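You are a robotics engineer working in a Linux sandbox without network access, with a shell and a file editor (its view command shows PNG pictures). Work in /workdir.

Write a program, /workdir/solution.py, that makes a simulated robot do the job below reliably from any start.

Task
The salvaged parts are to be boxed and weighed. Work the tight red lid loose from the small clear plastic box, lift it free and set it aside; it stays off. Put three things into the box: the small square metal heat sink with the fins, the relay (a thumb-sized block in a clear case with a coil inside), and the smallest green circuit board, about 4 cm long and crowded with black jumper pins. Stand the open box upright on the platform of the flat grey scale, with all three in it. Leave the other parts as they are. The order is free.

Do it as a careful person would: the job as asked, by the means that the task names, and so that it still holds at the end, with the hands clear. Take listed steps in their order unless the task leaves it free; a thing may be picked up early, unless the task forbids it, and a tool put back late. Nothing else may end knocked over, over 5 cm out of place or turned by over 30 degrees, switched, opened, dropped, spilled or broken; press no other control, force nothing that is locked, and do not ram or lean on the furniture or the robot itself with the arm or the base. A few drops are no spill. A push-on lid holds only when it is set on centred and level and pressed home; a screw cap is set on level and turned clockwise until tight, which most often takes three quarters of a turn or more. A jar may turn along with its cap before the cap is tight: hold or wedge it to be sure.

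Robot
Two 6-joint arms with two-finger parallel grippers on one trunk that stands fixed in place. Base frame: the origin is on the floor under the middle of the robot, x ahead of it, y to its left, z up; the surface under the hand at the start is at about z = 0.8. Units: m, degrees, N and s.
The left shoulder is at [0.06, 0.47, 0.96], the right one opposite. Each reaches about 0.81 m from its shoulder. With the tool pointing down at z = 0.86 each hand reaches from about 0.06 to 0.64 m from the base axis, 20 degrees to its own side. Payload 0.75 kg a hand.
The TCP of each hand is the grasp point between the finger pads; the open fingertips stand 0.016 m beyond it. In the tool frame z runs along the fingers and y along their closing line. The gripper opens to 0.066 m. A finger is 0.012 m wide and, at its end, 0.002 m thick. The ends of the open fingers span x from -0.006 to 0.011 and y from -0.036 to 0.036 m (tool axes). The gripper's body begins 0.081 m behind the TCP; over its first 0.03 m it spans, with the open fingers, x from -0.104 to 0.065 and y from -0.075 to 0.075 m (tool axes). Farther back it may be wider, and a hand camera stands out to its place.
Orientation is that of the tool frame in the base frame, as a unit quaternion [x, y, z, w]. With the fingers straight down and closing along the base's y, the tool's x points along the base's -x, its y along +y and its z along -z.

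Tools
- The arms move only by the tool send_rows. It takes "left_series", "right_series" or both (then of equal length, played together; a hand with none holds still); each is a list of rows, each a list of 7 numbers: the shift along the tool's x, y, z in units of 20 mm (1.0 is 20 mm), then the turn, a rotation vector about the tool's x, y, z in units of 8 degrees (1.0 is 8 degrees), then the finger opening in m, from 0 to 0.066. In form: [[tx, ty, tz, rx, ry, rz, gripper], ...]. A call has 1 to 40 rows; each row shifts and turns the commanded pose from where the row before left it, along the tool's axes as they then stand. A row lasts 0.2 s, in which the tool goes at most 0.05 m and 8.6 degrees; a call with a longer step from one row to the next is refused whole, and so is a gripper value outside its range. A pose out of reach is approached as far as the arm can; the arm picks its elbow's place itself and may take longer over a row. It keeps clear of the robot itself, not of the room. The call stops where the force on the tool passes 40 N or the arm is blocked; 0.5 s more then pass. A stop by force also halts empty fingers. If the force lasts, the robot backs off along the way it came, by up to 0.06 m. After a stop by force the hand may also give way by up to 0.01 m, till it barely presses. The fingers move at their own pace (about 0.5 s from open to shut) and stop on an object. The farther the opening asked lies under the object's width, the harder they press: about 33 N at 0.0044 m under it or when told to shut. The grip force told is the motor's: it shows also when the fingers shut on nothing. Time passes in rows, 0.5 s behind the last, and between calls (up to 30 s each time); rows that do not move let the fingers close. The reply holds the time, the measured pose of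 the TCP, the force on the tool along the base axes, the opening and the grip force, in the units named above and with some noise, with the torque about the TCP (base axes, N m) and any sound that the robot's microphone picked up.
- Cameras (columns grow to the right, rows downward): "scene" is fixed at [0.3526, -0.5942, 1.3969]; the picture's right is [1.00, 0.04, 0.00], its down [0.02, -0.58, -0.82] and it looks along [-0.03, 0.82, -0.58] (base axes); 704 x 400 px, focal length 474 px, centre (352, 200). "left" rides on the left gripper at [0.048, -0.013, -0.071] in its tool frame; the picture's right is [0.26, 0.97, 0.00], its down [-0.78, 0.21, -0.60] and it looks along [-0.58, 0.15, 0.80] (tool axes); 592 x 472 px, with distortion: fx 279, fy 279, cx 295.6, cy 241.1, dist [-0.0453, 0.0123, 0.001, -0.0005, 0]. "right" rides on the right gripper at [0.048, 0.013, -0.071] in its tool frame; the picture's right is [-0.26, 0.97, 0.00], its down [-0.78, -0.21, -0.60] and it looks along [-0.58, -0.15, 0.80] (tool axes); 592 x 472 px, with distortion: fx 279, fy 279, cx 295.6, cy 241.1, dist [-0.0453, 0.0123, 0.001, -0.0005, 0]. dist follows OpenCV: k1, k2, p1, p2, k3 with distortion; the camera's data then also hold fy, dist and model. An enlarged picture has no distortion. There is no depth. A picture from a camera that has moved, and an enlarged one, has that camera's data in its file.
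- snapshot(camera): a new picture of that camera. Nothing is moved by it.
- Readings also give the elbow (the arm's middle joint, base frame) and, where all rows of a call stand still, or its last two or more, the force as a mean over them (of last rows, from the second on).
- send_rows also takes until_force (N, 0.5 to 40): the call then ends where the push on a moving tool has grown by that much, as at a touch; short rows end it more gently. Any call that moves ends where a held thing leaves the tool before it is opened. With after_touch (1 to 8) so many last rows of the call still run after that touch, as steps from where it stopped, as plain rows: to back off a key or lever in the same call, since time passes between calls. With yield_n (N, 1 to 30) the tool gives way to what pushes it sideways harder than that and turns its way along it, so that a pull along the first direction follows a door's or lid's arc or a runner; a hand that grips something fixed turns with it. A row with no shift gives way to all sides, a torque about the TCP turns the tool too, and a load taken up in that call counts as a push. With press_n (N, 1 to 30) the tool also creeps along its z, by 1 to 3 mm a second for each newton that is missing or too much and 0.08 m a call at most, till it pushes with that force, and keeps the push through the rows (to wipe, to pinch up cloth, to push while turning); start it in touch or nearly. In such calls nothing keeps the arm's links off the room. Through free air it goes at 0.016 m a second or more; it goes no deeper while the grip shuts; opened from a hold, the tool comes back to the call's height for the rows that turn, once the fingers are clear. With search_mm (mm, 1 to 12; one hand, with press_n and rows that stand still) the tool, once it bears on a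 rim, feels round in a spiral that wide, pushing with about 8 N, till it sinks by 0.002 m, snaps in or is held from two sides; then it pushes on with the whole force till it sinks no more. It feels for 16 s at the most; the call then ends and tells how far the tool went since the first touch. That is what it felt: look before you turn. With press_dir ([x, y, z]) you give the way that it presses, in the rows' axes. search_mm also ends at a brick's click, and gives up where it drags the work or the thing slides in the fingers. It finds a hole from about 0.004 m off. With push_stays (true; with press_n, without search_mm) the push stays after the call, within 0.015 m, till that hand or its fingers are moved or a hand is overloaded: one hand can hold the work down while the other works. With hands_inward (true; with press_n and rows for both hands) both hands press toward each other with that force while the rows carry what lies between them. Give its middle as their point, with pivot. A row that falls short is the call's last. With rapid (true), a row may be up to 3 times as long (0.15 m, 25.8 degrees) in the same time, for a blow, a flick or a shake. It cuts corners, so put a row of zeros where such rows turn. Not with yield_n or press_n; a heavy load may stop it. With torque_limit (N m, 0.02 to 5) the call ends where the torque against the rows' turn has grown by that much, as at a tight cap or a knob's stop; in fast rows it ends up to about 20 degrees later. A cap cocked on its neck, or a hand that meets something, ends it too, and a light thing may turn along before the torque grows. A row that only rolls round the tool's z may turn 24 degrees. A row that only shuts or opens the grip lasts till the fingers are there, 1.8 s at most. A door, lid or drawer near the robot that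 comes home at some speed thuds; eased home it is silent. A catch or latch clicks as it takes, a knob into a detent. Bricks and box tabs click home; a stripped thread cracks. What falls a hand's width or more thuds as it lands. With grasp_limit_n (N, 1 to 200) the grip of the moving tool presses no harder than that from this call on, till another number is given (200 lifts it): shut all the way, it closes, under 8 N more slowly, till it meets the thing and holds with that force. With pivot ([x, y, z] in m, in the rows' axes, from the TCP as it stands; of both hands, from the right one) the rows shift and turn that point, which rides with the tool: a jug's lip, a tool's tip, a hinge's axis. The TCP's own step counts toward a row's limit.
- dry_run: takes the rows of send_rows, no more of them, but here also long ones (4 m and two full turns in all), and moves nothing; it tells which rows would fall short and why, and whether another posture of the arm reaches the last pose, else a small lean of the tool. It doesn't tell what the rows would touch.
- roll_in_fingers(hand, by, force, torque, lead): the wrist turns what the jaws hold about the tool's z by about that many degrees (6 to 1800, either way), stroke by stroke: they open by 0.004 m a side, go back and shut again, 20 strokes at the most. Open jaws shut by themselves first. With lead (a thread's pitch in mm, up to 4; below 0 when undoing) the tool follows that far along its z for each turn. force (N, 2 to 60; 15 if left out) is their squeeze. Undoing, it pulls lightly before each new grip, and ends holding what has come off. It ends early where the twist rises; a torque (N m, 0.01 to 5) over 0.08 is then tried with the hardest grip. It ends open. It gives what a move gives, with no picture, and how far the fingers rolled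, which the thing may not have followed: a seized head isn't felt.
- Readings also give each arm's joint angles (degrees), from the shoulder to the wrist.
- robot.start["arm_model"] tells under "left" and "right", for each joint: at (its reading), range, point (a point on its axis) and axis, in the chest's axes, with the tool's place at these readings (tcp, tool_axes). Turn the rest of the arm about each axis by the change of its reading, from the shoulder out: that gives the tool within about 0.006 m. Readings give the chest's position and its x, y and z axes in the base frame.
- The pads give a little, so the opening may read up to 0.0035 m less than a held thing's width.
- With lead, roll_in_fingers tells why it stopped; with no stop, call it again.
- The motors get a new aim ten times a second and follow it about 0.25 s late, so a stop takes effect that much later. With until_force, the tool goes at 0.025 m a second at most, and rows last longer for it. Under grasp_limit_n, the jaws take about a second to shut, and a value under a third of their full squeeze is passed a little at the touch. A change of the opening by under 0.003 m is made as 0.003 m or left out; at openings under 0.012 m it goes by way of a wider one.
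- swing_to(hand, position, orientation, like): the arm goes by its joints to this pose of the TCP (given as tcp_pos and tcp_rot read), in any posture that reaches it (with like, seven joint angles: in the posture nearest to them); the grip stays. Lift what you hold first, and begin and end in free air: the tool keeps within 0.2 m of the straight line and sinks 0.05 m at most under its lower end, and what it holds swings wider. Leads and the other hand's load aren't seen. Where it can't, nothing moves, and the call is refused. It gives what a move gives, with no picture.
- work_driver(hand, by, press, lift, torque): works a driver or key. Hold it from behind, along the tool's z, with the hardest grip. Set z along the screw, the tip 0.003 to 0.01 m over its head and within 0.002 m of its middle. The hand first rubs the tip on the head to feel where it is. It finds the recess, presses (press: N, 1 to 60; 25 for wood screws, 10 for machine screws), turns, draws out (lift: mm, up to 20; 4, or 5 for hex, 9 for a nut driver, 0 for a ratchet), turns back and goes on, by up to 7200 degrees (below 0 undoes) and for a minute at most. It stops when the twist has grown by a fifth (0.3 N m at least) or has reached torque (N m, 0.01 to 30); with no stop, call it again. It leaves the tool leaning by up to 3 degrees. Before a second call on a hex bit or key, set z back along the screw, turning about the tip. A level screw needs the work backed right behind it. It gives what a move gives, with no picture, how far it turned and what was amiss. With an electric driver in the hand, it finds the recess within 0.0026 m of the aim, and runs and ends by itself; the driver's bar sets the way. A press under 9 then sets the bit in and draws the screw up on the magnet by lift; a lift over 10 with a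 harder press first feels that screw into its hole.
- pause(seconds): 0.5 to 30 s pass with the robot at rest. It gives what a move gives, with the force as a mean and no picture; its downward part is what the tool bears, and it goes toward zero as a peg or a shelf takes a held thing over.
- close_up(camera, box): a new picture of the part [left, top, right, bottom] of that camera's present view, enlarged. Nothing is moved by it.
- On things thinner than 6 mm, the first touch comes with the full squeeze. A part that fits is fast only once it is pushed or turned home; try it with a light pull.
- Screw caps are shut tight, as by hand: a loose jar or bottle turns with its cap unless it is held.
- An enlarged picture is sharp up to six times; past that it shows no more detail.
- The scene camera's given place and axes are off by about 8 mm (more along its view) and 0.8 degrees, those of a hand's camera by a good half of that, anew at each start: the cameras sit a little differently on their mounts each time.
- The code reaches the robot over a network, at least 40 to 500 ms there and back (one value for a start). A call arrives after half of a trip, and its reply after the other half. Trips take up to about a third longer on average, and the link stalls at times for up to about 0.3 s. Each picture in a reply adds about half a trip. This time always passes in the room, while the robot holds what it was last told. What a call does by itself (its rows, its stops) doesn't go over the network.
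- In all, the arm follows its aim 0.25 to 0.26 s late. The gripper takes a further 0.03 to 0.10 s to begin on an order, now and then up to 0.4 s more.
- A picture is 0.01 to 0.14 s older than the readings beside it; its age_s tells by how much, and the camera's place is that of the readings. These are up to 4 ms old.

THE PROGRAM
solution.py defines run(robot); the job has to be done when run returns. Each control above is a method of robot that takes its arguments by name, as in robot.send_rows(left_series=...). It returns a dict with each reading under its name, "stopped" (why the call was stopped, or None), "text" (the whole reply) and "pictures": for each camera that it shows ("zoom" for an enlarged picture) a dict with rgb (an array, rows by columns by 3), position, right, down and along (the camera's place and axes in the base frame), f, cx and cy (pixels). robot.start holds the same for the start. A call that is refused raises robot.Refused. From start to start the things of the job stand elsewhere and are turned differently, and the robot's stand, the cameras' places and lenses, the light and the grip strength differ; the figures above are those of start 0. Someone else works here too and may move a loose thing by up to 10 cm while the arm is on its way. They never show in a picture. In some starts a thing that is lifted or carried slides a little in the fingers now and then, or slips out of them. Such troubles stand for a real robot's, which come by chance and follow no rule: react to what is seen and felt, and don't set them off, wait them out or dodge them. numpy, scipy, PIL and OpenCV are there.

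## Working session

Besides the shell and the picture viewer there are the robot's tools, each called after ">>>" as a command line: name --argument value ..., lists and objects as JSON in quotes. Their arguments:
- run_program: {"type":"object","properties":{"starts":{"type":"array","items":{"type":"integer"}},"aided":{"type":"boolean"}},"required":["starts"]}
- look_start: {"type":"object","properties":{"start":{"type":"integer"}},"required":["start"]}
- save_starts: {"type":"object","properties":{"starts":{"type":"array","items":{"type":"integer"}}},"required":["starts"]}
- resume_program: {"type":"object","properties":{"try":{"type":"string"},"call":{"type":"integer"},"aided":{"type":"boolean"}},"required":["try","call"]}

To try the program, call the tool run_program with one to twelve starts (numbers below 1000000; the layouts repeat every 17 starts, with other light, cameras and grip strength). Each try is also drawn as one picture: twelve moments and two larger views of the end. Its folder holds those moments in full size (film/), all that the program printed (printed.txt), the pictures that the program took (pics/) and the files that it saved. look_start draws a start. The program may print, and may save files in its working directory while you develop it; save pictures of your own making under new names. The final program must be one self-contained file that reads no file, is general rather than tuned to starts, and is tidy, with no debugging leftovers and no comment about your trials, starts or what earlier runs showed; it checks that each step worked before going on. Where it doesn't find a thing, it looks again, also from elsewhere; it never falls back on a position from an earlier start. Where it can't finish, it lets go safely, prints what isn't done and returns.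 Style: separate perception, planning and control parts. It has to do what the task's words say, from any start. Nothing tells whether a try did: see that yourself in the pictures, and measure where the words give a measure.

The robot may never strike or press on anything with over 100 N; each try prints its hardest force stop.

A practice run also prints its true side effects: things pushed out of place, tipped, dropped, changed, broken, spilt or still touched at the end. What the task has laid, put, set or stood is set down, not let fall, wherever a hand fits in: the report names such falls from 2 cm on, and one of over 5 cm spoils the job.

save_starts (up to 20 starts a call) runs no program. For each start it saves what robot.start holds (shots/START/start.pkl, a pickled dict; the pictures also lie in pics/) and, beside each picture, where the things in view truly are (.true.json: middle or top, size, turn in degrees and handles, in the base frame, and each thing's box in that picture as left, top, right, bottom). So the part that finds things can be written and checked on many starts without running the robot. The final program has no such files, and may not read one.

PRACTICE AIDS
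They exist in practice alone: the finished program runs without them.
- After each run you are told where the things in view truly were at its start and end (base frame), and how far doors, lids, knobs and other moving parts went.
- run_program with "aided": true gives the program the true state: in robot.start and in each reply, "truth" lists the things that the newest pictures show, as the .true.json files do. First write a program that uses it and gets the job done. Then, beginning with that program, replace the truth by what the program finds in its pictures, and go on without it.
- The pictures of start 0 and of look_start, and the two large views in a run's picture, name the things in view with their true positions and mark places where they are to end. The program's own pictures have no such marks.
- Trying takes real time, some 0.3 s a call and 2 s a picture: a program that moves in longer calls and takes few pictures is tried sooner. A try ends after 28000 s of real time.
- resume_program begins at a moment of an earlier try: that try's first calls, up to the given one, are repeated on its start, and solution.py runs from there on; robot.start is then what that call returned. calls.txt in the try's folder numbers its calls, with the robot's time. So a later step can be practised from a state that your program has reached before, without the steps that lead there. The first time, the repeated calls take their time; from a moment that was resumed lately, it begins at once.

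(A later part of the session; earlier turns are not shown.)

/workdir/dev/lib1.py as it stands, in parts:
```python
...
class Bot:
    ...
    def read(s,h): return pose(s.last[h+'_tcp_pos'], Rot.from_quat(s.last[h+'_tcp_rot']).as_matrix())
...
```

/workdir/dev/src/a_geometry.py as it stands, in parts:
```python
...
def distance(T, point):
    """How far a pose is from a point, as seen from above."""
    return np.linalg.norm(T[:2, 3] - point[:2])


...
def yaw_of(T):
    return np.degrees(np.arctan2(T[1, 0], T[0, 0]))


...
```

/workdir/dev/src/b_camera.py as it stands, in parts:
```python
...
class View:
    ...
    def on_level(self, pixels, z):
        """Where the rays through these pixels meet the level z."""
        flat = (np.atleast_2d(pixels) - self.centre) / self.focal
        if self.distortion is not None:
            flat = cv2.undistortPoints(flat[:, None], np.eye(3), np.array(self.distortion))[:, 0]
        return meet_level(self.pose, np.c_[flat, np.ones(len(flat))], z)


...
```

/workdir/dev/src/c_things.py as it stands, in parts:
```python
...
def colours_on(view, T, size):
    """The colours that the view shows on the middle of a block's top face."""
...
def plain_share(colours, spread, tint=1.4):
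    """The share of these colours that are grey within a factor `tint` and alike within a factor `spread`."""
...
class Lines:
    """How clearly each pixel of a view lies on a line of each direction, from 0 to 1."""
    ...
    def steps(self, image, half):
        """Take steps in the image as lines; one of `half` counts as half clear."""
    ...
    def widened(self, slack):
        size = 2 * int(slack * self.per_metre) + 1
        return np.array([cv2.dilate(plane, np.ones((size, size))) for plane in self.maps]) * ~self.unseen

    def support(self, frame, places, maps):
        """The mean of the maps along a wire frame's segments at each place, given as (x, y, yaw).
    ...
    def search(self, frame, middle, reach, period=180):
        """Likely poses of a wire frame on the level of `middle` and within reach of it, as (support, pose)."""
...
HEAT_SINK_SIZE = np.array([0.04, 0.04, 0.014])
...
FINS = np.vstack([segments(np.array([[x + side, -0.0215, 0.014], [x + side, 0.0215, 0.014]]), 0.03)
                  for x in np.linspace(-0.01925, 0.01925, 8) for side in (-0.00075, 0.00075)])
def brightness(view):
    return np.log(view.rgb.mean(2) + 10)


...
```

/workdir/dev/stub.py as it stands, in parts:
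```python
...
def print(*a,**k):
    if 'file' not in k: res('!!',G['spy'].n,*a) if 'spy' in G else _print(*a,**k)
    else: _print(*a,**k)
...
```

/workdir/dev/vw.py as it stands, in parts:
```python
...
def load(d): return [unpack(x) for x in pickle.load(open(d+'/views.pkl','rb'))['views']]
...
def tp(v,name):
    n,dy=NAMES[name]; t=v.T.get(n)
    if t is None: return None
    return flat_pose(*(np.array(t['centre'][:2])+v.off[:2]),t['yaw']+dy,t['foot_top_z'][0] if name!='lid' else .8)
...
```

```bash
cd /workdir && cat dev/src/d_planning.py; cat dev/show.py; cat dev/vw.py; cat dev/ev.py; cat dev/neg.py
```

```text
# ======================================================================================
# Planning
# ======================================================================================

CLEAR = BENCH + 0.1     # the height at which a hand travels
PLAY = 0.017            # how much wider than a part the fingers come down round it

# The hand in its tool frame. A section of a finger is (z, thickness, least x, most x).
FINGER_SECTIONS = np.linspace([0.016, 0.002, -0.006, 0.011], [-0.05, 0.028, -0.025, 0.023], 12)
FINGERTIP = np.array([[-0.006, 0, 0.016], [0.011, 0, 0.016]])
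HAND_UNDERSIDE = block([0.065], (-0.015, 0.015), (-0.06, -0.09))
HAND_BODY = block([0.065], (-0.075, 0, 0.075), (-0.08, -0.14))

Grasp = collections.namedtuple("Grasp", "cost start pose width sweep")


def reach(model, goal, stretch=40.0):
    """The true joint angles for a tool pose if the arm holds it with ease, else None.

    Ease means a bent wrist and an elbow that is `stretch` degrees or more from its limit of reach.
    """
    chain = model.chain
    wrist = goal[:3, 3] - 0.2 * goal[:3, 2] - chain.points[1]
    if np.linalg.norm(wrist) > 0.605:
        return None
    waist = np.arctan2(wrist[1], wrist[0]) * chain.axes[0][2]
    q = np.r_[waist, np.radians([25, 75, 0, 60, 0])]
    for joint in (3, 5):
        trials = [np.r_[q[:joint], angle, q[joint + 1:]] for angle in np.radians([0, -70, 70, -140, 140])]
        column = 2 if joint == 3 else 1
        q = max(trials, key=lambda trial: chain.forward(trial)[:3, column] @ goal[:3, column])
    q = chain.solve(goal, q)
    if q is None:
        return None
    elbow, forearm, wrist_bend, roll = np.degrees(q[2:])
    return q if stretch <= elbow <= 145 and abs(forearm) < 120 and 20 < wrist_bend < 120 and abs(roll) < 165 else None


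def looking_at(model, spot, height, axes):
    """The tool pose that puts the camera `height` over a spot, which shows above the fingertips."""
    sight = unit(axes @ (model.mount[:3, 2] - 0.25 * model.mount[:3, 1]))
    camera = spot - sight * height / -sight[2] if sight[2] < -0.3 else spot + UP
    return pose(camera - axes @ model.mount[:3, 3], axes)


def survey_poses(model, middle, side, count):
    """Views of the bench around `middle` in postures that differ as much as they can."""
    options = []
    for along, height, heading, pitch, roll in itertools.product(
            (-0.03, 0.1) if side > 0 else (0.05, -0.1), (0.17, 0.25), (0, 45, 90), (60, 85), (-35, 35)):
        spot = np.r_[middle[:2] + [-0.06, along], BENCH]
        axes = aim(-side * heading, pitch, roll)
        goal = looking_at(model, spot, height, axes)
        q = reach(model, goal, 50)
        if q is not None and goal[2, 3] > BENCH + 0.11 and q[2] < np.radians(125):
            options.append((q, goal))
    chosen = options[:1]
    while len(chosen) < min(count, len(options)):
        chosen.append(max(options, key=lambda option: min(
            np.linalg.norm((option[0] - q) * [2, 2, 1.5, 1, 1, 0.6]) for q, _ in chosen)))
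    return [goal for _, goal in sorted(chosen, key=lambda option: option[0][5])]


def bearing(model, point):
    """The heading from the arm's shoulder to a point."""
    x, y = (point - model.chain.points[1])[:2]
    return np.degrees(np.arctan2(y, x))


def within_reach(model, *goals, stretch=38.0):
    """Whether the arm holds these poses with ease, and can rise from them to the travelling height."""
    return all(reach(model, goal, stretch) is not None
               and reach(model, at_height(goal, max(goal[2, 3], CLEAR)), 30) is not None for goal in goals)


def viewpoint(model, spot, height, swing=0.0):
    """A tool pose with a view of the spot, as steep as the arm's reach allows; None if there is none."""
    for pitch in (85, 75, 65, 55):
        goal = looking_at(model, spot, height, aim(bearing(model, spot) + swing, pitch))
        if goal[2, 3] > CLEAR - 0.005 and reach(model, goal, 45) is not None:
            return goal
    return None


def search_spots(centre, radius):
    """Where to look for something near `centre`, the nearest first, as (spot, swing of the view)."""
    grid = [centre + [0.13 * i, 0.13 * j + 0.065 * (i % 2), 0] for i in range(-3, 4) for j in range(-5, 6)]
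    grid = [spot for spot in grid if np.linalg.norm(spot - centre) < radius and 0.25 < spot[0] < 0.7]
    grid.sort(key=lambda spot: np.linalg.norm(spot - centre))
    return [(centre, 0), (centre, 40)] + [(spot, 0) for spot in grid[1:]]


def gaps(points, T, size):
    """How far each point is beside, and how far above, a thing with round corners; below zero inside."""
    local = apply(inverse(T), np.atleast_2d(points))
    beside = np.linalg.norm(np.maximum(abs(local[:, :2]) - size[:2] / 2 + 0.025, 0), axis=1) - 0.025
    return beside, local[:, 2] - size[2]


def clearance(points, T, size):
    return np.maximum(*gaps(points, T, size)).min()


def hand_points(opening):
    """Points on the fingers and the underside of the hand, in the tool frame."""
    return np.vstack([block(xs, np.outer((-1, 1), (opening / 2, opening / 2 + thickness)).ravel(), [z])
                      for z, thickness, *xs in FINGER_SECTIONS] + [HAND_UNDERSIDE])


def part_grasps(model, part, crosswise, obstacles):
    """Grasps of a part across its sides; `crosswise` is the cost of taking it by its ends."""
    depth = max(0.0025, part.size[2] - 0.02)
    for quarter, skew in itertools.product(range(4), (0, -10, 10, -20, 20)):
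        heading = yaw_of(part.pose) + 90 * (quarter + 1) + skew
        off_line = abs(wrapped(heading - bearing(model, part.middle())))
        width = part.size[quarter % 2]
        cost = 2.5 * abs(skew) + 0.15 * off_line + crosswise * (width > 0.03)
        for pitch in range(90, 37, -4) if off_line < 120 else ():
            axes = aim(heading, pitch)
            position = part.pose[:3, 3] - axes @ [0.003, 0, 0.008]
            position[2] = part.pose[2, 3] + depth - (FINGERTIP @ axes[2]).min()
            grasp, start = pose(position, axes), pose(position + UP * (min(part.size[2], 0.021) + 0.008), axes)
            if within_reach(model, grasp):
                sweep = np.vstack([apply(start, hand_points(OPEN)), apply(grasp, hand_points(width + PLAY))])
                squeeze = sum(max(0, 0.004 - clearance(sweep, thing.pose, thing.size)) for thing in obstacles)
                yield Grasp(cost + 90 - pitch + 4000 * squeeze, start, grasp, width, sweep)
                if not squeeze:
                    break


def roomier_spot(box, things):
    """A place a little way off, where the box stands as far as it can from these things."""
    points = np.vstack([thing.outline() for thing in things])
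    options = [shifted(box, about_z(heading) @ [0.045, 0, 0]) for heading in range(0, 360, 30)]
    return max(options, key=lambda T: clearance(points, T, BOX_SIZE))[:3, 3]


def room_in_box(points, end):
    """How far points in the box's frame can shift towards one end before the first meets a wall."""
    x, y, z = points[points[:, 2] < 0.055].T
    if (abs(x) > 0.034 + 0.13 * z).any():
        return -np.inf
    return (np.minimum(0.051 + 0.13 * z, 0.057 + 0.186 * z - abs(x)) - end * y).min()


def release_pose(model, box, size, in_hand, width, place):
    """The tool pose that holds a part as near over `place` (box frame) as the fingers allow; or None.

    The fingers open along the box's long axis, where there is room for them.
    """
    heading = bearing(model, box[:3, 3]) - yaw_of(box)
    heading -= wrapped(heading, 180)
    fingers = np.vstack([finger_outline(width + 0.004, side) for side in (-1, 1)])
    options = []
    for pitch, lean, aside in itertools.product(range(90, 57, -4), range(0, 360, 30), (0, -0.004, 0.004, 0.008)):
        if pitch == 90 and lean:
            continue
        axes = aim(lean, pitch, lean - heading)
        corners, outline = apply(pose([0, 0, 0], axes) @ in_hand, corners_of(size)), fingers @ axes.T
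        shift = np.r_[[aside, 0] - corners.mean(0)[:2], place[2] + 0.001 - min(corners[:, 2].min(), outline[:, 2].min())]
        rooms = {side: room_in_box(np.vstack([corners, outline]) + shift, side) for side in (-1, 1)}
        if rooms[-1] + rooms[1] > 0:
            along = np.clip(place[1], -rooms[-1], rooms[1])
            tilt = np.degrees(np.arccos(min(1, axes[2] @ in_hand[:3, 2])))
            cost = 1000 * abs(along - place[1]) + 300 * abs(aside) + 0.13 * tilt + 0.1 * (90 - pitch)
            options.append((cost, box @ pose(shift + [0, along, 0], axes)))
    return next((goal for _, goal in sorted(options, key=lambda option: option[0]) if within_reach(model, goal)), None)


def end_pose(box, end, away, height, pitch):
    """A tool pose at one end of the box (+1 or -1), with the fingers pointing at it."""
    return box @ pose([0, end * away, height], aim(-90 * end, pitch))


def flap_grasps(lid):
    """Grasps of the lid by the side edges of a flap, each with the pose to start from.

    The hand comes steeply enough to stay off the bench, also where the lid lies askew.
    """
    for pitch, end in itertools.product((42, 50, 36, 60, 70), (1, -1)):
        start, grasp = end_pose(lid, end, 0.095, 0.056, pitch), end_pose(lid, end, 0.071, 0.05, pitch)
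        lift = UP * max(0, BENCH + 0.002 - apply(grasp, FINGERTIP)[:, 2].min())
        if grasp[2, 2] < -np.sin(np.radians(35)):
            yield shifted(start, lift), shifted(grasp, lift)


def wall_grasps(box):
    """Pinches of a long wall of the open box, leaning as the wall does, the steepest first."""
    for wall, pitch, end in itertools.product((-1, 1), (78, 70, 62, 55, 48, 43), (-1, 1)):
        yield box @ pose([wall * 0.0385, 0, 0.046], turn([0, np.radians(11 * wall), 0]) @ aim(-90 * end, pitch))


def set_down_poses(held, grasp, spot):
    """Tool poses that stand a held thing level on a spot, those that turn it least first."""
    for swing in sorted(range(-75, 76, 15), key=abs):
        yield pose(spot, about_z(yaw_of(held) + swing)) @ inverse(held) @ grasp


class FreeBench:
    """How far each place on the bench is from anything that is not bare bench top.

    The last of the views has the final word on what it shows.
    """

    CELL = 0.004

    def __init__(self, views, middle):
        votes = 0
        for view in views:
            self.top = top = TopView(view, middle, 0.6, BENCH, self.CELL)
            weight = top.seen * (top.grain < 0.005) * np.where((view is views[-1]) & (top.grain < 0.002), 100, 1)
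            votes = votes + weight * np.where(is_bench(top.rgb, 1.5), 1.1, -1)
        bare = grown(grown(votes > 0, 3), -3)
        self.room = cv2.distanceTransform(np.pad(np.uint8(bare[1:-1, 1:-1]), 1), cv2.DIST_L2, 5) * self.CELL

    def at(self, points):
        """The least room at any of these points."""
        column, row = np.clip(self.top.cells(points).round().astype(int), 0, len(self.room) - 1).T
        return self.room[row, column].min()

    def spots(self, room):
        """Places on a coarse grid with at least this much room around them."""
        return self.top.place(np.argwhere(self.room[::3, ::3] >= room)[:, ::-1] * 3)


def lid_rest(model, bench, lid, grasp, box, margin):
    """A tool pose that lays the held lid on bench that is free by `margin` round it and the hand; or None."""
    outline = apply(inverse(grasp) @ lid, LID[0][::8])
    fingers = block([0], (-0.042, 0.042), (0.01, -0.025))
    for spot in sorted(bench.spots(0.045 + margin), key=lambda spot: distance(lid, spot)):
        for goal in set_down_poses(lid, grasp, spot - UP * FLAP_FOOT):
            goal = shifted(goal, UP * max(0, BENCH + 0.001 - apply(goal, FINGERTIP)[:, 2].min()))
            low = apply(goal, np.vstack([outline, fingers, HAND_UNDERSIDE]))
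            high = apply(goal, np.vstack([outline, HAND_BODY]))
            from_box = np.linalg.norm((high - box[:3, 3])[:, :2], axis=1).min()
            if bench.at(low) > margin and from_box > 0.08 + margin and within_reach(model, goal, stretch=42):
                return goal
    return None

# show.py run:index:name ...   draws the best sighting (magenta) and the best one away from it (yellow)
exec(open('/workdir/dev/vw.py').read())
import glob
FS={'box':find_box,'scale':find_scale,'hs':find_heat_sink,'rl':find_relay,'jb':find_board,'lid':find_lid}
ims=[]
for a in sys.argv[1:]:
    r,i,n=a.split(':'); v=unpack(pickle.load(open(sorted(glob.glob('runs/*start'+r))[-1]+'/views.pkl','rb'))['views'][int(i)]); im=gam(v.rgb)
    if n:
        c=v.on_level(np.array(v.rgb.shape[1::-1])*[.5,.42],.801)[0]; S=sorted(FS[n](v,c,.13),key=lambda s:-s.clarity)
        S=S[:1]+[s for s in S if distance(s.pose,S[0].pose[:3,3])>.02][:1]
        for f,col in zip(S,((255,0,255),(255,255,0))):
            a+=' %.2f'%f.clarity
            for z in(0,f.size[2]): lines(im,v,apply(f.pose,rectangle(*f.size[:2]/2,z)),col)
    im[grown(v.hidden,1)&~v.hidden]=0,255,255
    cv2.putText(im,a,(4,16),0,.55,(255,255,0),1); ims.append(im)
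sheet(ims,min(3,len(ims)),'/tmp/a.png',.8)
import sys
exec(open('/workdir/solution.py').read())
def load(d): return [unpack(x) for x in pickle.load(open(d+'/views.pkl','rb'))['views']]
def gam(im,g=.7): return np.uint8(255*(np.clip(im,0,255)/255.)**g)
def sheet(ims,n,out,s=1.0):
    h=max(i.shape[0] for i in ims); w=max(i.shape[1] for i in ims); ims=[cv2.copyMakeBorder(i,0,h-i.shape[0],0,w-i.shape[1],0) for i in ims]
    ims+=[ims[0]*0]*(-len(ims)%n); im=np.vstack([np.hstack(ims[i:i+n]) for i in range(0,len(ims),n)])
    cv2.imwrite(out,cv2.resize(im,None,fx=s,fy=s,interpolation=cv2.INTER_AREA)[...,::-1])
def corners(t):
    T=pose(t['centre'],about_z(t['yaw'])); return apply(T,np.array(list(itertools.product((-.5,.5),repeat=3)))*t['size'])
def drawbox(im,v,t,col=(255,0,255)):
    uv=v.project(corners(t))-.5
    for a,b in itertools.combinations(range(8),2):
        if bin(a^b).count('1')==1: cv2.line(im,np.int32(uv[a]*16),np.int32(uv[b]*16),col,1,cv2.LINE_AA,4)
def tp(v,name):
    n,dy=NAMES[name]; t=v.T.get(n)
    if t is None: return None
    return flat_pose(*(np.array(t['centre'][:2])+v.off[:2]),t['yaw']+dy,t['foot_top_z'][0] if name!='lid' else .8)
def crop(v,p,r,s=3):
    c=v.project(p)[0]; h=int(r*v.focal/np.linalg.norm(p-v.pose[:3,3])); x,y=int(c[0])-h,int(c[1])-h
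    w=View.__new__(View); w.__dict__.update(v.__dict__); k=s*100/(2*h) ; M=np.array([[k,0,-x*k+(k-1)/2],[0,k,-y*k+(k-1)/2]])
    w.rgb=cv2.warpAffine(v.rgb,M,(s*100,s*100),flags=cv2.INTER_CUBIC); w.focal=v.focal*k; w.centre=(v.centre-[x,y])*k; w.hidden=cv2.warpAffine(np.uint8(v.hidden),M,(s*100,s*100))>0
    return w
def lines(im,v,pts,col=(255,0,255),closed=True):
    cv2.polylines(im,[np.int32((v.project(pts)-.5)*16)],closed,col,1,cv2.LINE_AA,4)
def dots(im,v,pts,col=(255,0,255)):
    for u in v.project(pts)-.5: cv2.circle(im,np.int32(u*16),16,col,-1,cv2.LINE_AA,4)
# ev.py name stage-regex runs...   evaluates a finder on saved views
exec(open('/workdir/dev/vw.py').read())
import glob,re
name=sys.argv[1]; F={'lid':find_lid,'box':find_box,'scale':find_scale,'heat sink':find_heat_sink,'relay':find_relay,'circuit board':find_board}[name]
for r in sorted(sum([glob.glob(g) for g in sys.argv[3:]],[])):
    o=r[-8:]; t=time.time(); n=0
    for i,v in enumerate(load(r)):
        if not re.search(sys.argv[2],v.stage): continue
        T=tp(v,name)
        if T is None: continue
        if name=='relay': T=T@flat_pose(0,-.003,0,0)
        f=max(F(v,T[:3,3]+[.013,-.009,0],.1),key=lambda s:s.clarity,default=None); n+=1
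        o+=' |%d '%i+('-' if f is None else '%.2f %.1f %.1f %.0f'%(f.clarity,*mm(f.pose[:2,3]-T[:2,3]),wrapped(yaw_of(f.pose)-yaw_of(T),{'scale':360,'heat sink':90}.get(name,180))))
    print(o,' t%.1f'%((time.time()-t)/max(n,1)),flush=True)
exec(open('/workdir/dev/vw.py').read())
import glob,re
FS={'box':find_box,'scale':find_scale,'heat sink':find_heat_sink,'relay':find_relay,'circuit board':find_board}
FS={k:f for k,f in FS.items() if re.search(sys.argv[1],k)}
out={k:[] for k in FS}; pos={k:[] for k in FS}
for r in sorted(sum([glob.glob(g) for g in sys.argv[3:]],[])):
    for i,v in enumerate(load(r)):
        if not re.search(sys.argv[2],v.stage): continue
        c=v.on_level(np.array(v.rgb.shape[1::-1])*[.5,.42],.801)[0]
        for name,F in FS.items():
            T=tp(v,name); S=list(F(v,c,.13)); lim=.1 if name=='scale' else .03
            n=[s.clarity for s in S if T is None or distance(s.pose,T[:3,3])>lim]; p=[s.clarity for s in S if T is not None and distance(s.pose,T[:3,3])<.008]
            if n: out[name].append((max(n),r[-3:],i))
            if p: pos[name].append((max(p),r[-3:],i))
for k in FS: print(k,'neg',*['%.2f:%s:%d'%x for x in sorted(out[k],reverse=True)[:10]],'\n   pos',*['%.2f:%s:%d'%x for x in sorted(pos[k])[:10]])
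```

```bash
cd /workdir && cat dev/src/e_control.py; cat dev/spy.py; cat dev/stub.py; cat dev/mk.sh; ls runs | tail -30; du -sh runs
```

```text
# ======================================================================================
# Control
# ======================================================================================

Load = collections.namedtuple("Load", "thing in_hand width taken_at")


class Link:
    """The robot, its newest readings and the sounds heard so far."""

    def __init__(self, robot):
        self.robot = robot
        self.readings = dict(robot.start)
        self.sounds = []

    def call(self, tool, **arguments):
        reply = getattr(self.robot, tool)(**arguments)
        self.readings.update(reply)
        self.sounds += [line for line in reply["text"].splitlines() if line.startswith("heard")]
        return reply


class Arm:
    """One arm, moved in true base coordinates with its sag and friction allowed for."""

    SAG = np.radians([0, -1.55, -0.8, -4.0, -3.0, 0])
    FRICTION = np.radians([0.12, 0.43, 0.45, 0.13, 0.2, 0.2])
    LOAD_FRICTION = np.radians([0, 0.8, 0, 0, 0, 0])
    CREEP = np.radians([0.06, 0.14, 0.17, 0.13, 0.16, 0.16])

    def __init__(self, link, name):
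        self.link, self.name = link, name
        self.side = 1 if name == "left" else -1
        start = link.readings
        chest = pose(start["chest position"], Rotation.from_matrix(np.transpose(start["chest axes"])).as_matrix())
        self.chain = Chain(start["arm_model"][name], chest)
        self.model = HandModel(self.chain, inverse(self.chain.tool) @ camera_pose(start["pictures"][name]))
        self.grip = OPEN
        self.load = None
        self.sense = np.zeros(6)
        self.halted = False
        self.command = self.command_for(self.joints())

    def reading(self, what):
        return self.link.readings[f"{self.name}_{what}"]

    @property
    def width(self):
        return self.reading("gripper_width")

    @property
    def pose(self):
        return self.model.tool(self.joints())

    def joints(self):
        """The joint angles, as the mean of their own reading and that of the tool's pose."""
        read = np.radians(self.reading("joint angles"))[Chain.JOINTS]
        tool = pose(self.reading("tcp_pos"), Rotation.from_quat(self.reading("tcp_rot")).as_matrix())
        solved = self.chain.solve(tool, read)
        return read if solved is None else (read + solved) / 2

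    def command_for(self, q):
        """The commanded pose under which the joints, turning as they last did, stop at q."""
        load = self.chain.load(q)
        return self.chain.forward(q + self.SAG * load + self.sense * (self.FRICTION + self.LOAD_FRICTION * abs(load)))

    def look(self, around=None, span=None):
        """A picture from the hand's camera; with `around`, enlarged to about `span` metres there."""
        if around is None:
            picture = self.link.call("snapshot", camera=self.name)["pictures"][self.name]
            return self.placed(picture)
        whole = View(self.link.robot.start["pictures"][self.name])
        whole.pose = self.model.camera(self.joints())
        size = np.array(whole.rgb.shape[1::-1])
        half = size / size[1] * whole.focal * span / 2 / np.linalg.norm(around - whole.pose[:3, 3])
        half = np.clip(half, size / 12, size / 2)
        middle = np.clip(whole.project(around)[0], half, size - half)
        box = [int(v) for v in np.r_[middle - half, middle + half]]
        return self.placed(self.link.call("close_up", camera=self.name, box=box)["pictures"]["zoom"])

    def placed(self, picture):
        """The picture as a view with the camera's true pose and the fingers masked."""
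        view = View(picture)
        view.pose = self.model.camera(self.joints())
        view.hidden = finger_mask(view, self.model.mount, self.width)
        if self.load and self.load.thing.size[1] < OPEN:
            view.cover(apply(self.pose @ self.load.in_hand, corners_of(self.load.thing.size)))
        return view

    def send(self, commands):
        """Play commanded poses as rows. Returns why the robot stopped, or None."""
        steps = [step for A, B in zip([self.command] + commands, commands) for step in between(A, B, 0.045, 8.3)]
        for first in range(0, len(steps), 40):
            rows = []
            for step in steps[first:first + 40]:
                change = inverse(self.command) @ step
                rows.append([*change[:3, 3] / 0.02, *np.degrees(turn_vector(change[:3, :3])) / 8, self.grip])
                self.command = step
            series = {self.name + "_series": np.array(rows).tolist()}
            stopped = self.link.call("send_rows", **series)["stopped"]
            if stopped:
                self.command, self.halted = self.chain.forward(self.joints()), True
            self.check_load()
            if stopped:
                return stopped
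        return None

    def check_load(self):
        """Make sure that what the hand holds is still there; else note where it fell."""
        if self.load and self.width < 0.35 * self.load.width:
            thing, fell = self.load.thing, self.pose @ self.load.in_hand
            thing.pose, self.load = flat_pose(*fell[:2, 3], yaw_of(fell), thing.levels[0]), None
            raise Trouble(f"the {thing.name} slipped out of the fingers")

    def follow(self, path, free=True):
        """Take the tool along true poses. In free air the command is then tied to the readings anew.

        A stop wipes out the allowance for sag and friction; it is faded in over half of the next path.
        """
        q = turning_point = self.joints()
        lacking = difference(self.command_for(q), self.command) * self.halted
        commands, self.halted = [], False
        for goal, fade in zip(path, np.linspace(1, -1, len(path) + 1)[1:].clip(0)):
            q = self.chain.solve(goal, q + self.model.offsets)
            if q is None:
                raise Trouble(f"the {self.name} arm cannot reach {goal[:3, 3].round(3)}")
            q = q - self.model.offsets
            moved = ((q - turning_point) * self.sense > 0) | (abs(q - turning_point) > np.radians(0.1))
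            self.sense = np.where(moved, np.sign(q - turning_point), self.sense)
            turning_point = np.where(moved, q, turning_point)
            commands.append(nudged(self.command_for(q - self.sense * self.CREEP * (len(path) < 3)), lacking * fade))
        stopped = self.send(commands)
        if free and not stopped:
            self.command = self.command_for(self.joints())
        return stopped

    def move(self, goal, step=0.02, within=None, free=True):
        """Go straight to a pose, easing in and out; with `within`, correct till it is that near.

        The joints' friction alone can set off a force stop, so only a repeated stop counts.
        In free air that is a mishap; else it is returned.
        """
        for _ in range(4):
            start = self.pose
            change = difference(start, goal)
            count = len(between(start, goal, step, 250 * step)) + 1
            telling = within is not None or np.linalg.norm(change[:3]) > 0.025
            stopped = self.follow([nudged(start, change * share) for share in eased(count)], free and telling)
            if not stopped and (within is None or np.linalg.norm(difference(self.pose, goal)[:3]) < within):
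                break
        if stopped and free:
            raise Trouble(f"the {self.name} arm is blocked")
        return stopped

    def travel(self, goal):
        """Go straight through free air, the hand turning the way that suits the joints."""
        end = reach(self.model, goal, 25)
        if end is None:
            raise Trouble(f"the {self.name} arm cannot reach {goal[:3, 3].round(3)}")
        for _ in range(5):
            start, q = self.pose, self.joints() + self.model.offsets
            count = int(max(np.linalg.norm(difference(start, goal)[:3]) / 0.03, np.degrees(abs(end - q)).max() / 6)) + 2
            path = [pose(start[:3, 3] + (goal - start)[:3, 3] * share, self.chain.forward(q + (end - q) * share)[:3, :3])
                    for share in eased(count)]
            if not self.follow(path):
                return
        raise Trouble(f"the {self.name} arm is blocked")

    def rise(self):
        if self.pose[2, 3] < CLEAR - 0.008:
            self.move(at_height(self.pose, CLEAR), step=0.015)

    def fingers(self, opening):
        self.grip, self.load = min(opening, OPEN), None
        self.send([self.command] * 4)

    def take(self, thing, least, most):
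        """Shut the fingers on a thing that should be between `least` and `most` wide there."""
        opening = self.grip
        self.fingers(0.0)
        if not least < self.width < most:
            self.fingers(opening)
            raise Trouble(f"the fingers missed the {thing.name}")
        self.load = Load(thing, inverse(self.pose) @ thing.pose, self.width, self.pose)

    def release(self, opening):
        """Open the fingers and note where the held thing now is."""
        thing, stands = self.load.thing, self.pose @ self.load.in_hand
        thing.pose = flat_pose(*stands[:2, 3], yaw_of(stands), stands[2, 3])
        self.fingers(opening)


def eased(count):
    shares = np.arange(1, count + 1) / count
    return shares - 0.12 * np.sin(2 * np.pi * shares)



# ---------------- development only ----------------
import pickle, json, time, traceback
np.set_printoptions(precision=4, suppress=True, linewidth=220)
def log(*a):
    with open('log.txt','a') as f: print(*a,file=f)
def res(*a):
    log(*a)
    with open('res.txt','a') as f: print(*a,file=f)
def mm(v): return (np.asarray(v)*1000).round(1)
def d6(A,B): return (difference(A,B)*([1000]*3+[57.3]*3)).round(1)
SHORT={'parts box':'box','lid':'lid','heat sink':'hs','jumper board':'jb','clear relay':'rl','parts scale':'sc'}
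class Spy:
    def __init__(s,robot):
        s.r=robot; s.start=robot.start; s.Refused=robot.Refused; s.n=0; s.T={}; s.arms={}; s.seen(robot.start); s.last=robot.start
    def seen(s,r):
        out=''
        for t in r.get('truth',[]):
            o=s.T.get(t['name']); s.T[t['name']]=t
            if o and 'centre' in t and (t['name'] in SHORT or np.abs(np.subtract(o['centre'],t['centre'])).max()>.003 and not t['name'].startswith(('aa b','black w'))) and (np.abs(np.subtract(o['centre'],t['centre'])).max()>.0009 or o.get('tilt')!=t.get('tilt') or o.get('yaw')!=t.get('yaw')):
                out+=' %s[%d %d %d y%d t%d]'%(SHORT.get(t['name'],t['name']),*np.round(np.array(t['centre'])*1000),t.get('yaw',0),t.get('tilt',0))
        return out
    def __getattr__(s,name):
        def call(**kw):
            r=getattr(s.r,name)(**kw); s.n+=1; s.last=r; o=''
            for h in('left','right'):
                if h+'_series' in kw and h in s.arms:
                    a=s.arms[h]; a.link.readings.update(r); T=a.pose
                    o+=' %s n%d p%s pitch%.0f F%s w%.1f/%.0f q%s'%(h[0].upper(),len(kw[h+'_series']),mm(T[:3,3]),np.degrees(np.arcsin(-T[2,2])),np.round(r[h+'_wrist_force']).astype(int),r[h+'_gripper_width']*1000,r[h+'_finger_force'],np.round(np.delete(r[h+'_joint angles'],2)).astype(int))
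            log(s.n,'t%.0f'%r['time_s'] if 'time_s' in r else '',name if not o else '',kw.get('camera',''),o,s.seen(r),r.get('stopped') or '',*[l for l in r['text'].split('\n') if l.startswith('heard')])
            return r
        return call
_init=Arm.__init__
def _arm_init(s,link,name):
    _init(s,link,name)
    if isinstance(link.robot,Spy): link.robot.arms[name]=s
Arm.__init__=_arm_init
_follow=Arm.follow
def _arm_follow(s,path,free=True,**kw):
    q0=s.joints(); s0=s.sense.copy(); r=_follow(s,path,free,**kw); q=s.joints(); g=s.chain.solve(path[-1],q+s.model.offsets)
    log('      err',d6(path[-1],s.pose))
    if g is not None and free and not r:
        with open('track.txt','a') as f: print(json.dumps(dict(h=s.name,q0=q0.tolist(),s0=s0.tolist(),q=q.tolist(),s=s.sense.tolist(),g=(g-s.model.offsets).tolist(),l0=s.chain.load(q0).tolist(),l=s.chain.load(q).tolist(),n=len(path),w=s.width)),file=f)
    return r
Arm.follow=_arm_follow
def pack(v,**kw):
    d=dict(v.__dict__); d['rgb']=cv2.imencode('.png',v.rgb)[1]; d['hidden']=cv2.imencode('.png',np.uint8(v.hidden))[1]; d.update(kw); return d
def unpack(d):
    v=View.__new__(View); v.__dict__.update(d); v.rgb=cv2.imdecode(d['rgb'],1); v.hidden=cv2.imdecode(d['hidden'],0)>0; return v
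NAMES={'lid':('lid',90),'box':('parts box',90),'scale':('parts scale',0),'heat sink':('heat sink',0),'relay':('clear relay',0),'circuit board':('jumper board',90)}
G={}
_run=run; _jinit=Job.__init__; _print=print
def print(*a,**k):
    if 'file' not in k: res('!!',G['spy'].n,*a) if 'spy' in G else _print(*a,**k)
    else: _print(*a,**k)
def _job_init(job,spy):
    _jinit(job,spy); G['job']=job
    for name in('calibrate','loosen_lid','set_lid_aside','pick','box_part','lower_into_box','shows_in_box','weigh','make_room','find','confirm','clear_hands'):
        def wrap(name,fn):
            def g(*a,**k):
                old=G['stage']; G['stage']=old+'/'+name+''.join(':'+x.name for x in a if isinstance(x,Thing))
                if name not in('find','confirm'): log('##',G['stage'])
                try: return fn(*a,**k)
                finally: G['stage']=old
            return g
        setattr(job,name,wrap(name,getattr(job,name)))
    cal=job.calibrate
    def cal2():
        cal()
        if 'lid' in spy.T:
            c=spy.T['lid']['centre']; spy.off=np.median([np.r_[f.pose[:2,3]-c[:2],0] for v in job.bench_views[:4] for f in find_lid(v,np.r_[c[:2],.8],.05) if f.clarity>1] or [np.zeros(3)],0); log('off',mm(spy.off))
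        for d,v in zip(G['keep'][-len(job.bench_views):],job.bench_views): d['pose']=v.pose; d['off']=spy.off
    job.calibrate=cal2
def run(robot):
    G['spy']=spy=Spy(robot); spy.off=np.zeros(3); G['keep']=keep=[]; G['stage']=''; Job.__init__=_job_init
    look=Arm.look
    def look2(s,*a,**k):
        v=look(s,*a,**k); keep.append(pack(v,h=s.name,kind='zoom' if a else 'full',stage=G['stage'],T=dict(spy.T),off=spy.off,n=spy.n,w=s.width)); return v
    Arm.look=look2
    spot=Thing.spot_in
    def spot2(s,view,middle,reach,clarity=1.0,levels=None):
        f=s.finder; S=[]
        def f2(*a):
            for x in f(*a): S.append(x); yield x
        s.finder=f2
        try: r=spot(s,view,middle,reach,clarity,levels)
        finally: s.finder=f
        b=max(S,key=lambda x:x.clarity,default=None); t=spy.T.get(NAMES[s.name][0])
        log('   v%d'%(len(keep)-3),s.name,'SEEN' if r else 'not','' if b is None else '%.2f/%.2f %s y%.0f t%.0f h%.0f'%(b.clarity,clarity,mm(b.pose[:3,3]),yaw_of(b.pose),np.degrees(np.arccos(min(1,b.pose[2,2]))),b.size[2]*1000),'' if b is None or t is None else 'd%s'%mm(b.pose[:2,3]-t['centre'][:2]-spy.off[:2]))
        return r
    Thing.spot_in=spot2
    stays=Thing.stays_in
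    def stays2(s,view):
        f=s.finder; S=[]
        def f2(*a):
            for x in f(*a): S.append(x); yield x
        s.finder=f2
        try: r=stays(s,view)
        finally: s.finder=f
        t=spy.T.get(NAMES[s.name][0]); d=mm(s.pose[:2,3]-t['centre'][:2]-spy.off[:2]) if t else None
        (log if r else res)('   v%d'%(len(keep)-3),s.name,'STAYS' if r else 'DOUBT','%.2f best %.2f'%(max([x.clarity for x in S if distance(x.pose,s.pose[:3,3])<.009],default=0),max([x.clarity for x in S],default=0)),'d%s'%d)
        return r
    Thing.stays_in=stays2
    try: _run(spy)
    finally: pickle.dump(dict(views=keep[2:]),open('views.pkl','wb'))
#!/bin/bash
cd /workdir; cat dev/src/*.py "$@" > solution.py; python3 -c "import ast;ast.parse(open('solution.py').read())"
039_start225
039_start230
039_start231
039_start232
039_start233
039_start234
039_start235
040_start215
040_start225
040_start230
040_start234
040_start236
040_start237
040_start238
040_start239
041_start215
041_start225
041_start230
041_start231
041_start233
041_start234
041_start235
041_start236
042_start230
042_start233
042_start234
042_start235
042_start236
042_start237
042_start239
4.0G	runs
```

```bash
cd /workdir && grep -n "heat sink\|!!" runs/042_start233/log.txt | head -70; python3 dev/show.py 233:16:hs 233:36:hs 233:37:hs 233:38:hs 233:39:hs 233:40:hs
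```

```text
71:   v16 heat sink not 0.79/0.80 [399.1 380.  800. ] y73 t0 h14 d[1.5 0.5]
143:   v23 heat sink not 0.58/1.00 [656.7 123.1 800. ] y108 t0 h14 d[ 259.2 -256.5]
189:   v29 heat sink not  
221:## /box_part:heat sink
225:   v34 heat sink not 0.69/1.00 [693.1 108.8 800. ] y-1 t0 h14 d[ 295.6 -270.7]
229:   v35 heat sink not 0.63/1.00 [626.1  94.1 800. ] y121 t0 h14 d[ 228.6 -285.4]
233:   v36 heat sink SEEN 1.02/1.00 [692.3 -44.3 800. ] y163 t0 h14 d[ 294.8 -423.9]
237:   v37 heat sink SEEN 1.05/0.85 [719.4 -45.5 800. ] y125 t0 h14 d[ 321.8 -425. ]
238:## /box_part:heat sink/pick:heat sink
239:!! 123 Setback: the heat sink is out of reach.
243:## /box_part:heat sink
247:   v38 heat sink SEEN 1.06/1.00 [742.3 -28.5 800. ] y126 t0 h14 d[ 344.8 -408. ]
248:## /box_part:heat sink/pick:heat sink
249:!! 127 Setback: the heat sink is out of reach.
253:## /box_part:heat sink
257:   v39 heat sink SEEN 1.10/1.00 [724.8 -42.7 800. ] y122 t0 h14 d[ 327.3 -422.2]
258:## /box_part:heat sink/pick:heat sink
259:!! 131 Setback: the heat sink is out of reach.
263:## /box_part:heat sink
267:   v40 heat sink SEEN 1.06/1.00 [735.5 -33.5 800. ] y130 t0 h14 d[ 338. -413.]
268:## /box_part:heat sink/pick:heat sink
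269:!! 135 Setback: the heat sink is out of reach.
273:## /box_part:heat sink
277:   v41 heat sink SEEN 1.07/1.00 [743.9 -28.2 800. ] y127 t0 h14 d[ 346.4 -407.8]
278:## /box_part:heat sink/pick:heat sink
279:!! 139 Setback: the heat sink is out of reach.
283:## /box_part:heat sink
287:   v42 heat sink SEEN 1.10/1.00 [729.9 -39.9 800. ] y127 t0 h14 d[ 332.3 -419.5]
288:## /box_part:heat sink/pick:heat sink
289:!! 143 Setback: the heat sink is out of reach.
322:!! 161 Setback: the box slipped out of the fingers.
360:!! 181 Not done: the heat sink is not in the box.
```

View /tmp/a.png

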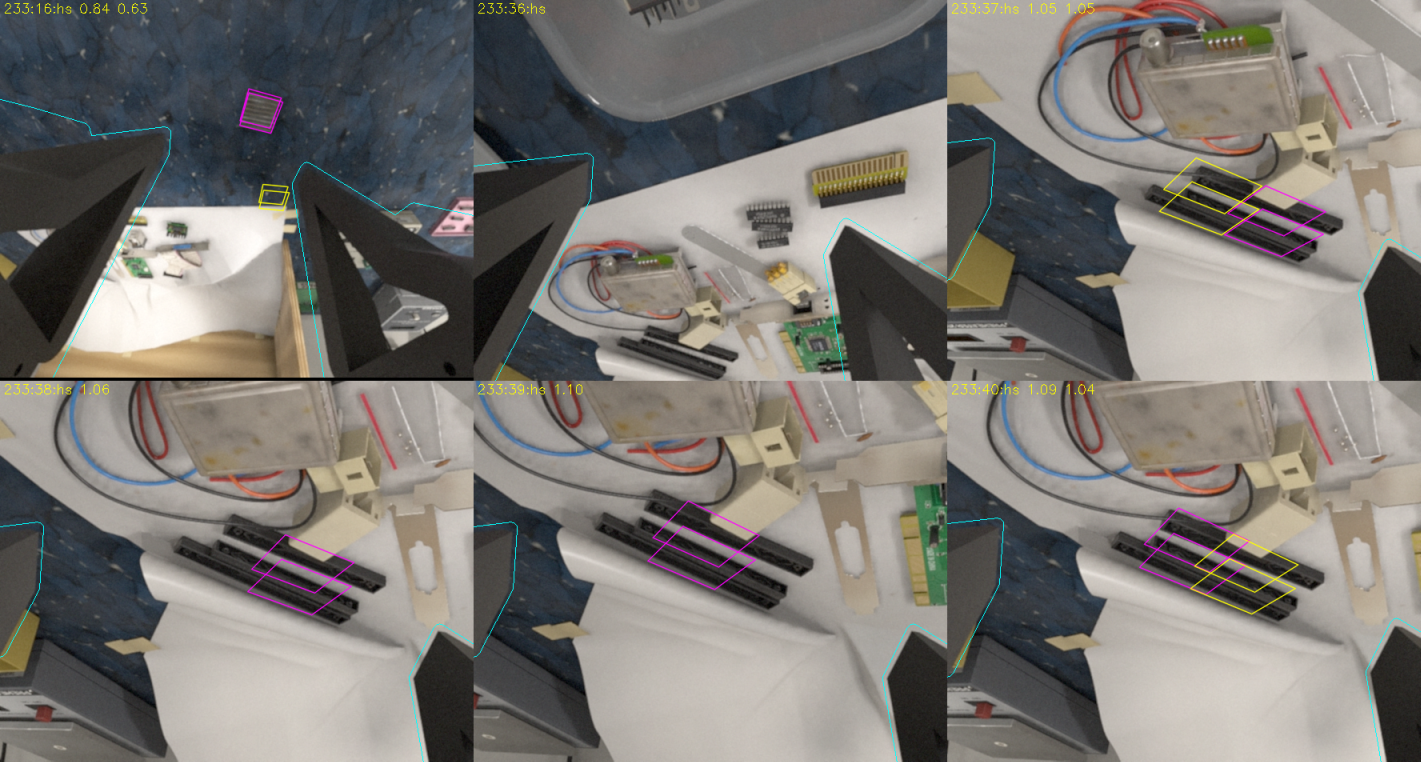

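```bash
cd /workdir && dev/mk.sh dev/spy.py dev/stub.py && cat > dev/e43.py <<'EOF'
exec(open('/workdir/dev/vw.py').read())
import glob,re
rows=[]
for r in sorted(sum([glob.glob(g) for g in sys.argv[2:]],[])):
    try: V=load(r)
    except Exception as e: continue
    for i,v in enumerate(V):
        if 'calibrate' in v.stage and i%4: continue
        if not re.search(sys.argv[1],v.stage): continue
        c=v.on_level(np.array(v.rgb.shape[1::-1])*[.5,.42],.801)[0]
        T=tp(v,'heat sink')
        mids=[c]
        if T is not None and T[2,3]>.805 and distance(T,c)<.15: mids=[np.r_[c[:2],T[2,3]]]
        for c in mids:
            L=Lines(v,c).steps(brightness(v),0.06); maps=(L.maps+L.widened(0.0006))/2
            for s,f in L.search(FINS,c,.2):
                if s<.4: continue
                col=colours_on(v,f,HEAT_SINK_SIZE)
                pl=np.array([[f[0,3],f[1,3],np.radians(yaw_of(f))]])
                ext=[L.support(FINS*[1,.3,1]+[0,e*.033,c[2]],pl,maps)[0] for e in(-1,1)]
                each=[L.support(FINS[4*k:4*k+4]+[0,0,c[2]],pl,maps)[0] for k in range(8)]
                d=9 if T is None else distance(f,T[:3,3])
                if .006<d<.05: continue
                light=col.mean(1) if len(col) else np.ones(1)
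                rows.append((r[5:],i,v.kind,d<.006,s,plain_share(col,2.2,1.8),max(ext),min(ext),min(each),np.percentile(light,10),np.median(light),np.percentile(light,90),np.percentile(v.rgb.mean(2),98),L.per_metre,f[2,3]))
pickle.dump(rows,open('/tmp/rows.pkl','wb'))
print(len(rows))
EOF
timeout 570 python3 dev/e43.py '.' 'runs/042*' 'runs/040*'
```

```text
7254
```

```bash
cd /workdir && cat > dev/e44.py <<'EOF'
import pickle,numpy as np,collections
R=pickle.load(open('/tmp/rows.pkl','rb'))
def rep(name,score):
    pos=collections.defaultdict(lambda:-9); neg=collections.defaultdict(lambda:-9)
    for r in R:
        if r[5]<=.8: continue
        k=(r[0],r[1],r[2],r[14]>.805); s=score(r)
        D=pos if r[3] else neg; D[k]=max(D[k],s)
    print(name)
    for kind in('full','zoom'):
      for inb in (False,True):
        P=sorted((v,k) for k,v in pos.items() if k[2]==kind and k[3]==inb); N=sorted(((v,k) for k,v in neg.items() if k[2]==kind and k[3]==inb),reverse=True)
        if P: print('  ',kind,inb,'pos n%d'%len(P),np.percentile([p[0] for p in P],[0,5,25,50,100]).round(2),*['%.2f:%s:%d'%(v,k[0][-3:],k[1]) for v,k in P[:5]])
        if N: print('  ',kind,inb,'neg n%d'%len(N),*['%.2f:%s:%d'%(v,k[0][-3:],k[1]) for v,k in N[:9]])
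rep('plain',lambda r:r[4]/.68)
rep('ext max',lambda r:(r[4]-max(0,r[6]-.25))/.68)
rep('ext max .6',lambda r:(r[4]-.6*max(0,r[6]-.2))/.68)
rep('ext+min',lambda r:((r[4]+r[8])/2-max(0,r[6]-.25))/.62)
P=np.array([r[4:] for r in R if r[3] and r[4]>.55]); print(np.percentile(P,[0,5,50,95,100],axis=0).round(2))
P=np.array([r[4:] for r in R if not r[3] and r[4]>.55 and r[5]>.8]); print(np.percentile(P,[0,5,50,95,100],axis=0).round(2))
EOF
python3 dev/e44.py
```

```text
plain
   full False pos n22 [0.66 0.75 0.92 1.07 1.26] 0.66:237:58 0.75:237:43 0.79:225:21 0.90:239:0 0.92:230:4
   full False neg n129 1.04:233:21 1.02:215:19 1.01:225:17 1.00:225:19 0.99:234:17 0.99:235:19 0.99:234:19 0.98:237:19 0.98:230:21
   full True pos n18 [0.9  0.92 1.02 1.13 1.32] 0.90:230:46 0.93:238:44 0.98:237:62 1.01:237:60 1.02:215:45
   full True neg n15 0.89:235:48 0.87:239:64 0.84:234:53 0.83:237:62 0.75:230:46 0.67:235:40 0.66:234:37 0.66:238:39 0.65:237:54
   zoom False pos n36 [1.03 1.05 1.16 1.23 1.32] 1.03:225:35 1.04:234:45 1.06:225:34 1.09:237:38 1.10:234:36
   zoom False neg n169 1.26:239:53 1.25:234:41 1.23:234:26 1.23:234:24 1.23:233:36 1.22:237:24 1.21:234:24 1.20:215:24 1.20:237:26
   zoom True pos n59 [0.97 0.99 1.11 1.14 1.27] 0.97:237:59 0.98:237:56 0.99:237:61 0.99:236:47 1.00:237:55
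   zoom True neg n49 0.94:234:48 0.93:215:41 0.93:215:42 0.93:235:42 0.93:234:38 0.92:234:39 0.92:225:38 0.92:215:44 0.91:215:46
ext max
   full False pos n22 [0.66 0.75 0.92 1.07 1.26] 0.66:237:58 0.75:237:43 0.79:225:21 0.90:239:0 0.92:230:4
   full False neg n129 0.89:239:17 0.87:230:0 0.87:230:0 0.87:230:21 0.85:239:0 0.85:239:0 0.84:233:0 0.83:237:4 0.83:237:58
   full True pos n18 [0.86 0.9  1.02 1.13 1.32] 0.86:238:44 0.90:230:46 0.98:237:62 1.01:237:60 1.02:215:45
   full True neg n15 0.75:230:46 0.67:235:40 0.66:238:39 0.65:237:54 0.63:234:37 0.63:237:39 0.62:236:36 0.62:215:40 0.62:230:36
   zoom False pos n36 [1.03 1.05 1.14 1.23 1.32] 1.03:225:35 1.04:234:45 1.06:225:34 1.09:237:38 1.10:237:33
   zoom False neg n169 1.18:238:24 1.17:233:24 1.02:237:40 0.99:230:29 0.91:235:27 0.91:233:48 0.88:235:28 0.84:239:33 0.84:235:22
   zoom True pos n59 [0.91 0.99 1.11 1.14 1.27] 0.91:235:45 0.97:237:59 0.98:237:56 0.99:237:61 0.99:236:47
   zoom True neg n49 0.92:234:48 0.92:234:39 0.90:237:61 0.90:237:46 0.88:230:40 0.88:225:38 0.88:225:42 0.87:234:47 0.87:234:50
ext max .6
   full False pos n22 [0.66 0.75 0.92 1.07 1.26] 0.66:237:58 0.75:237:43 0.79:225:21 0.90:239:0 0.92:230:4
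   full False neg n129 0.87:230:0 0.87:239:17 0.87:230:0 0.86:233:21 0.85:239:0 0.85:230:21 0.85:239:0 0.84:233:0 0.84:215:19
   full True pos n18 [0.84 0.89 1.02 1.11 1.32] 0.84:238:44 0.90:230:46 0.98:237:62 1.01:237:60 1.02:215:45
   full True neg n15 0.73:230:46 0.66:238:39 0.64:234:53 0.63:237:54 0.63:235:40 0.62:236:36 0.62:230:36 0.61:235:48 0.61:237:62
   zoom False pos n36 [1.01 1.05 1.1  1.22 1.31] 1.01:234:45 1.03:225:35 1.05:237:38 1.06:225:34 1.07:237:34
   zoom False neg n169 1.18:238:24 1.13:233:24 0.99:230:29 0.98:237:40 0.91:235:27 0.89:233:48 0.88:235:28 0.84:239:49 0.84:233:46
   zoom True pos n59 [0.95 0.98 1.11 1.13 1.26] 0.95:235:45 0.95:236:47 0.97:237:59 0.98:237:61 0.98:237:56
   zoom True neg n49 0.89:237:46 0.89:234:48 0.88:234:39 0.87:225:42 0.86:237:61 0.85:225:38 0.84:234:47 0.84:235:47 0.84:237:55
ext+min
   full False pos n22 [0.51 0.64 0.93 1.11 1.33] 0.51:237:58 0.63:237:43 0.76:225:21 0.91:239:0 0.92:230:4
   full False neg n129 0.84:215:19 0.81:239:17 0.79:237:21 0.79:239:17 0.78:236:21 0.77:238:19 0.76:230:21 0.75:234:21 0.75:236:40
   full True pos n18 [0.69 0.8  1.02 1.1  1.41] 0.69:237:60 0.82:238:44 0.89:230:46 1.01:215:45 1.01:237:62
   full True neg n15 0.63:230:46 0.62:235:40 0.61:238:39 0.59:237:39 0.58:237:54 0.57:234:37 0.57:215:40 0.56:234:46 0.53:225:36
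   zoom False pos n36 [1.06 1.08 1.17 1.28 1.42] 1.06:225:34 1.08:234:45 1.08:225:35 1.10:237:34 1.11:234:36
   zoom False neg n169 1.19:238:24 1.17:233:24 0.94:230:29 0.94:237:40 0.87:235:27 0.84:235:28 0.83:239:36 0.81:234:33 0.80:233:48
   zoom True pos n59 [0.89 0.97 1.13 1.19 1.34] 0.89:237:56 0.93:235:45 0.95:237:59 0.97:237:55 0.97:237:61
   zoom True neg n49 0.87:225:38 0.87:234:48 0.85:237:46 0.84:234:39 0.84:237:55 0.82:230:40 0.81:239:59 0.81:237:56 0.81:230:40
[[5.50000e-01 8.00000e-01 1.00000e-02 0.00000e+00 6.00000e-02 1.76200e+01
  2.85000e+01 4.45700e+01 9.03300e+01 5.98850e+02 8.00000e-01]
 [6.30000e-01 9.10000e-01 4.00000e-02 1.00000e-02 2.20000e-01 1.96500e+01
  3.37400e+01 5.58900e+01 1.00670e+02 6.60800e+02 8.00000e-01]
 [7.70000e-01 1.00000e+00 1.50000e-01 1.00000e-01 6.30000e-01 3.59700e+01
  5.02100e+01 7.42800e+01 2.26670e+02 2.25088e+03 8.00000e-01]
 [8.60000e-01 1.00000e+00 2.90000e-01 2.30000e-01 8.30000e-01 6.14200e+01
  8.11100e+01 1.15220e+02 2.54330e+02 3.73351e+03 8.40000e-01]
 [9.00000e-01 1.00000e+00 4.50000e-01 2.60000e-01 8.70000e-01 7.40300e+01
  9.49600e+01 1.47380e+02 2.55000e+02 3.74942e+03 8.70000e-01]]
[[5.50000e-01 8.00000e-01 1.00000e-02 0.00000e+00 0.00000e+00 1.06200e+01
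  2.47900e+01 4.71900e+01 1.37000e+02 5.43760e+02 8.00000e-01]
 [5.60000e-01 8.10000e-01 2.50000e-01 1.00000e-01 1.90000e-01 2.21700e+01
  3.67700e+01 8.94300e+01 1.86330e+02 9.39940e+02 8.00000e-01]
 [6.10000e-01 8.50000e-01 4.20000e-01 2.50000e-01 4.30000e-01 6.06800e+01
  9.36500e+01 1.30070e+02 2.30670e+02 1.99389e+03 8.00000e-01]
 [6.90000e-01 9.90000e-01 6.20000e-01 4.30000e-01 5.70000e-01 8.23700e+01
  1.44360e+02 1.87070e+02 2.54670e+02 2.33258e+03 8.20000e-01]
 [8.50000e-01 1.00000e+00 8.40000e-01 7.30000e-01 7.70000e-01 2.02190e+02
  2.49890e+02 2.59690e+02 2.55000e+02 2.59753e+03 8.50000e-01]]
```

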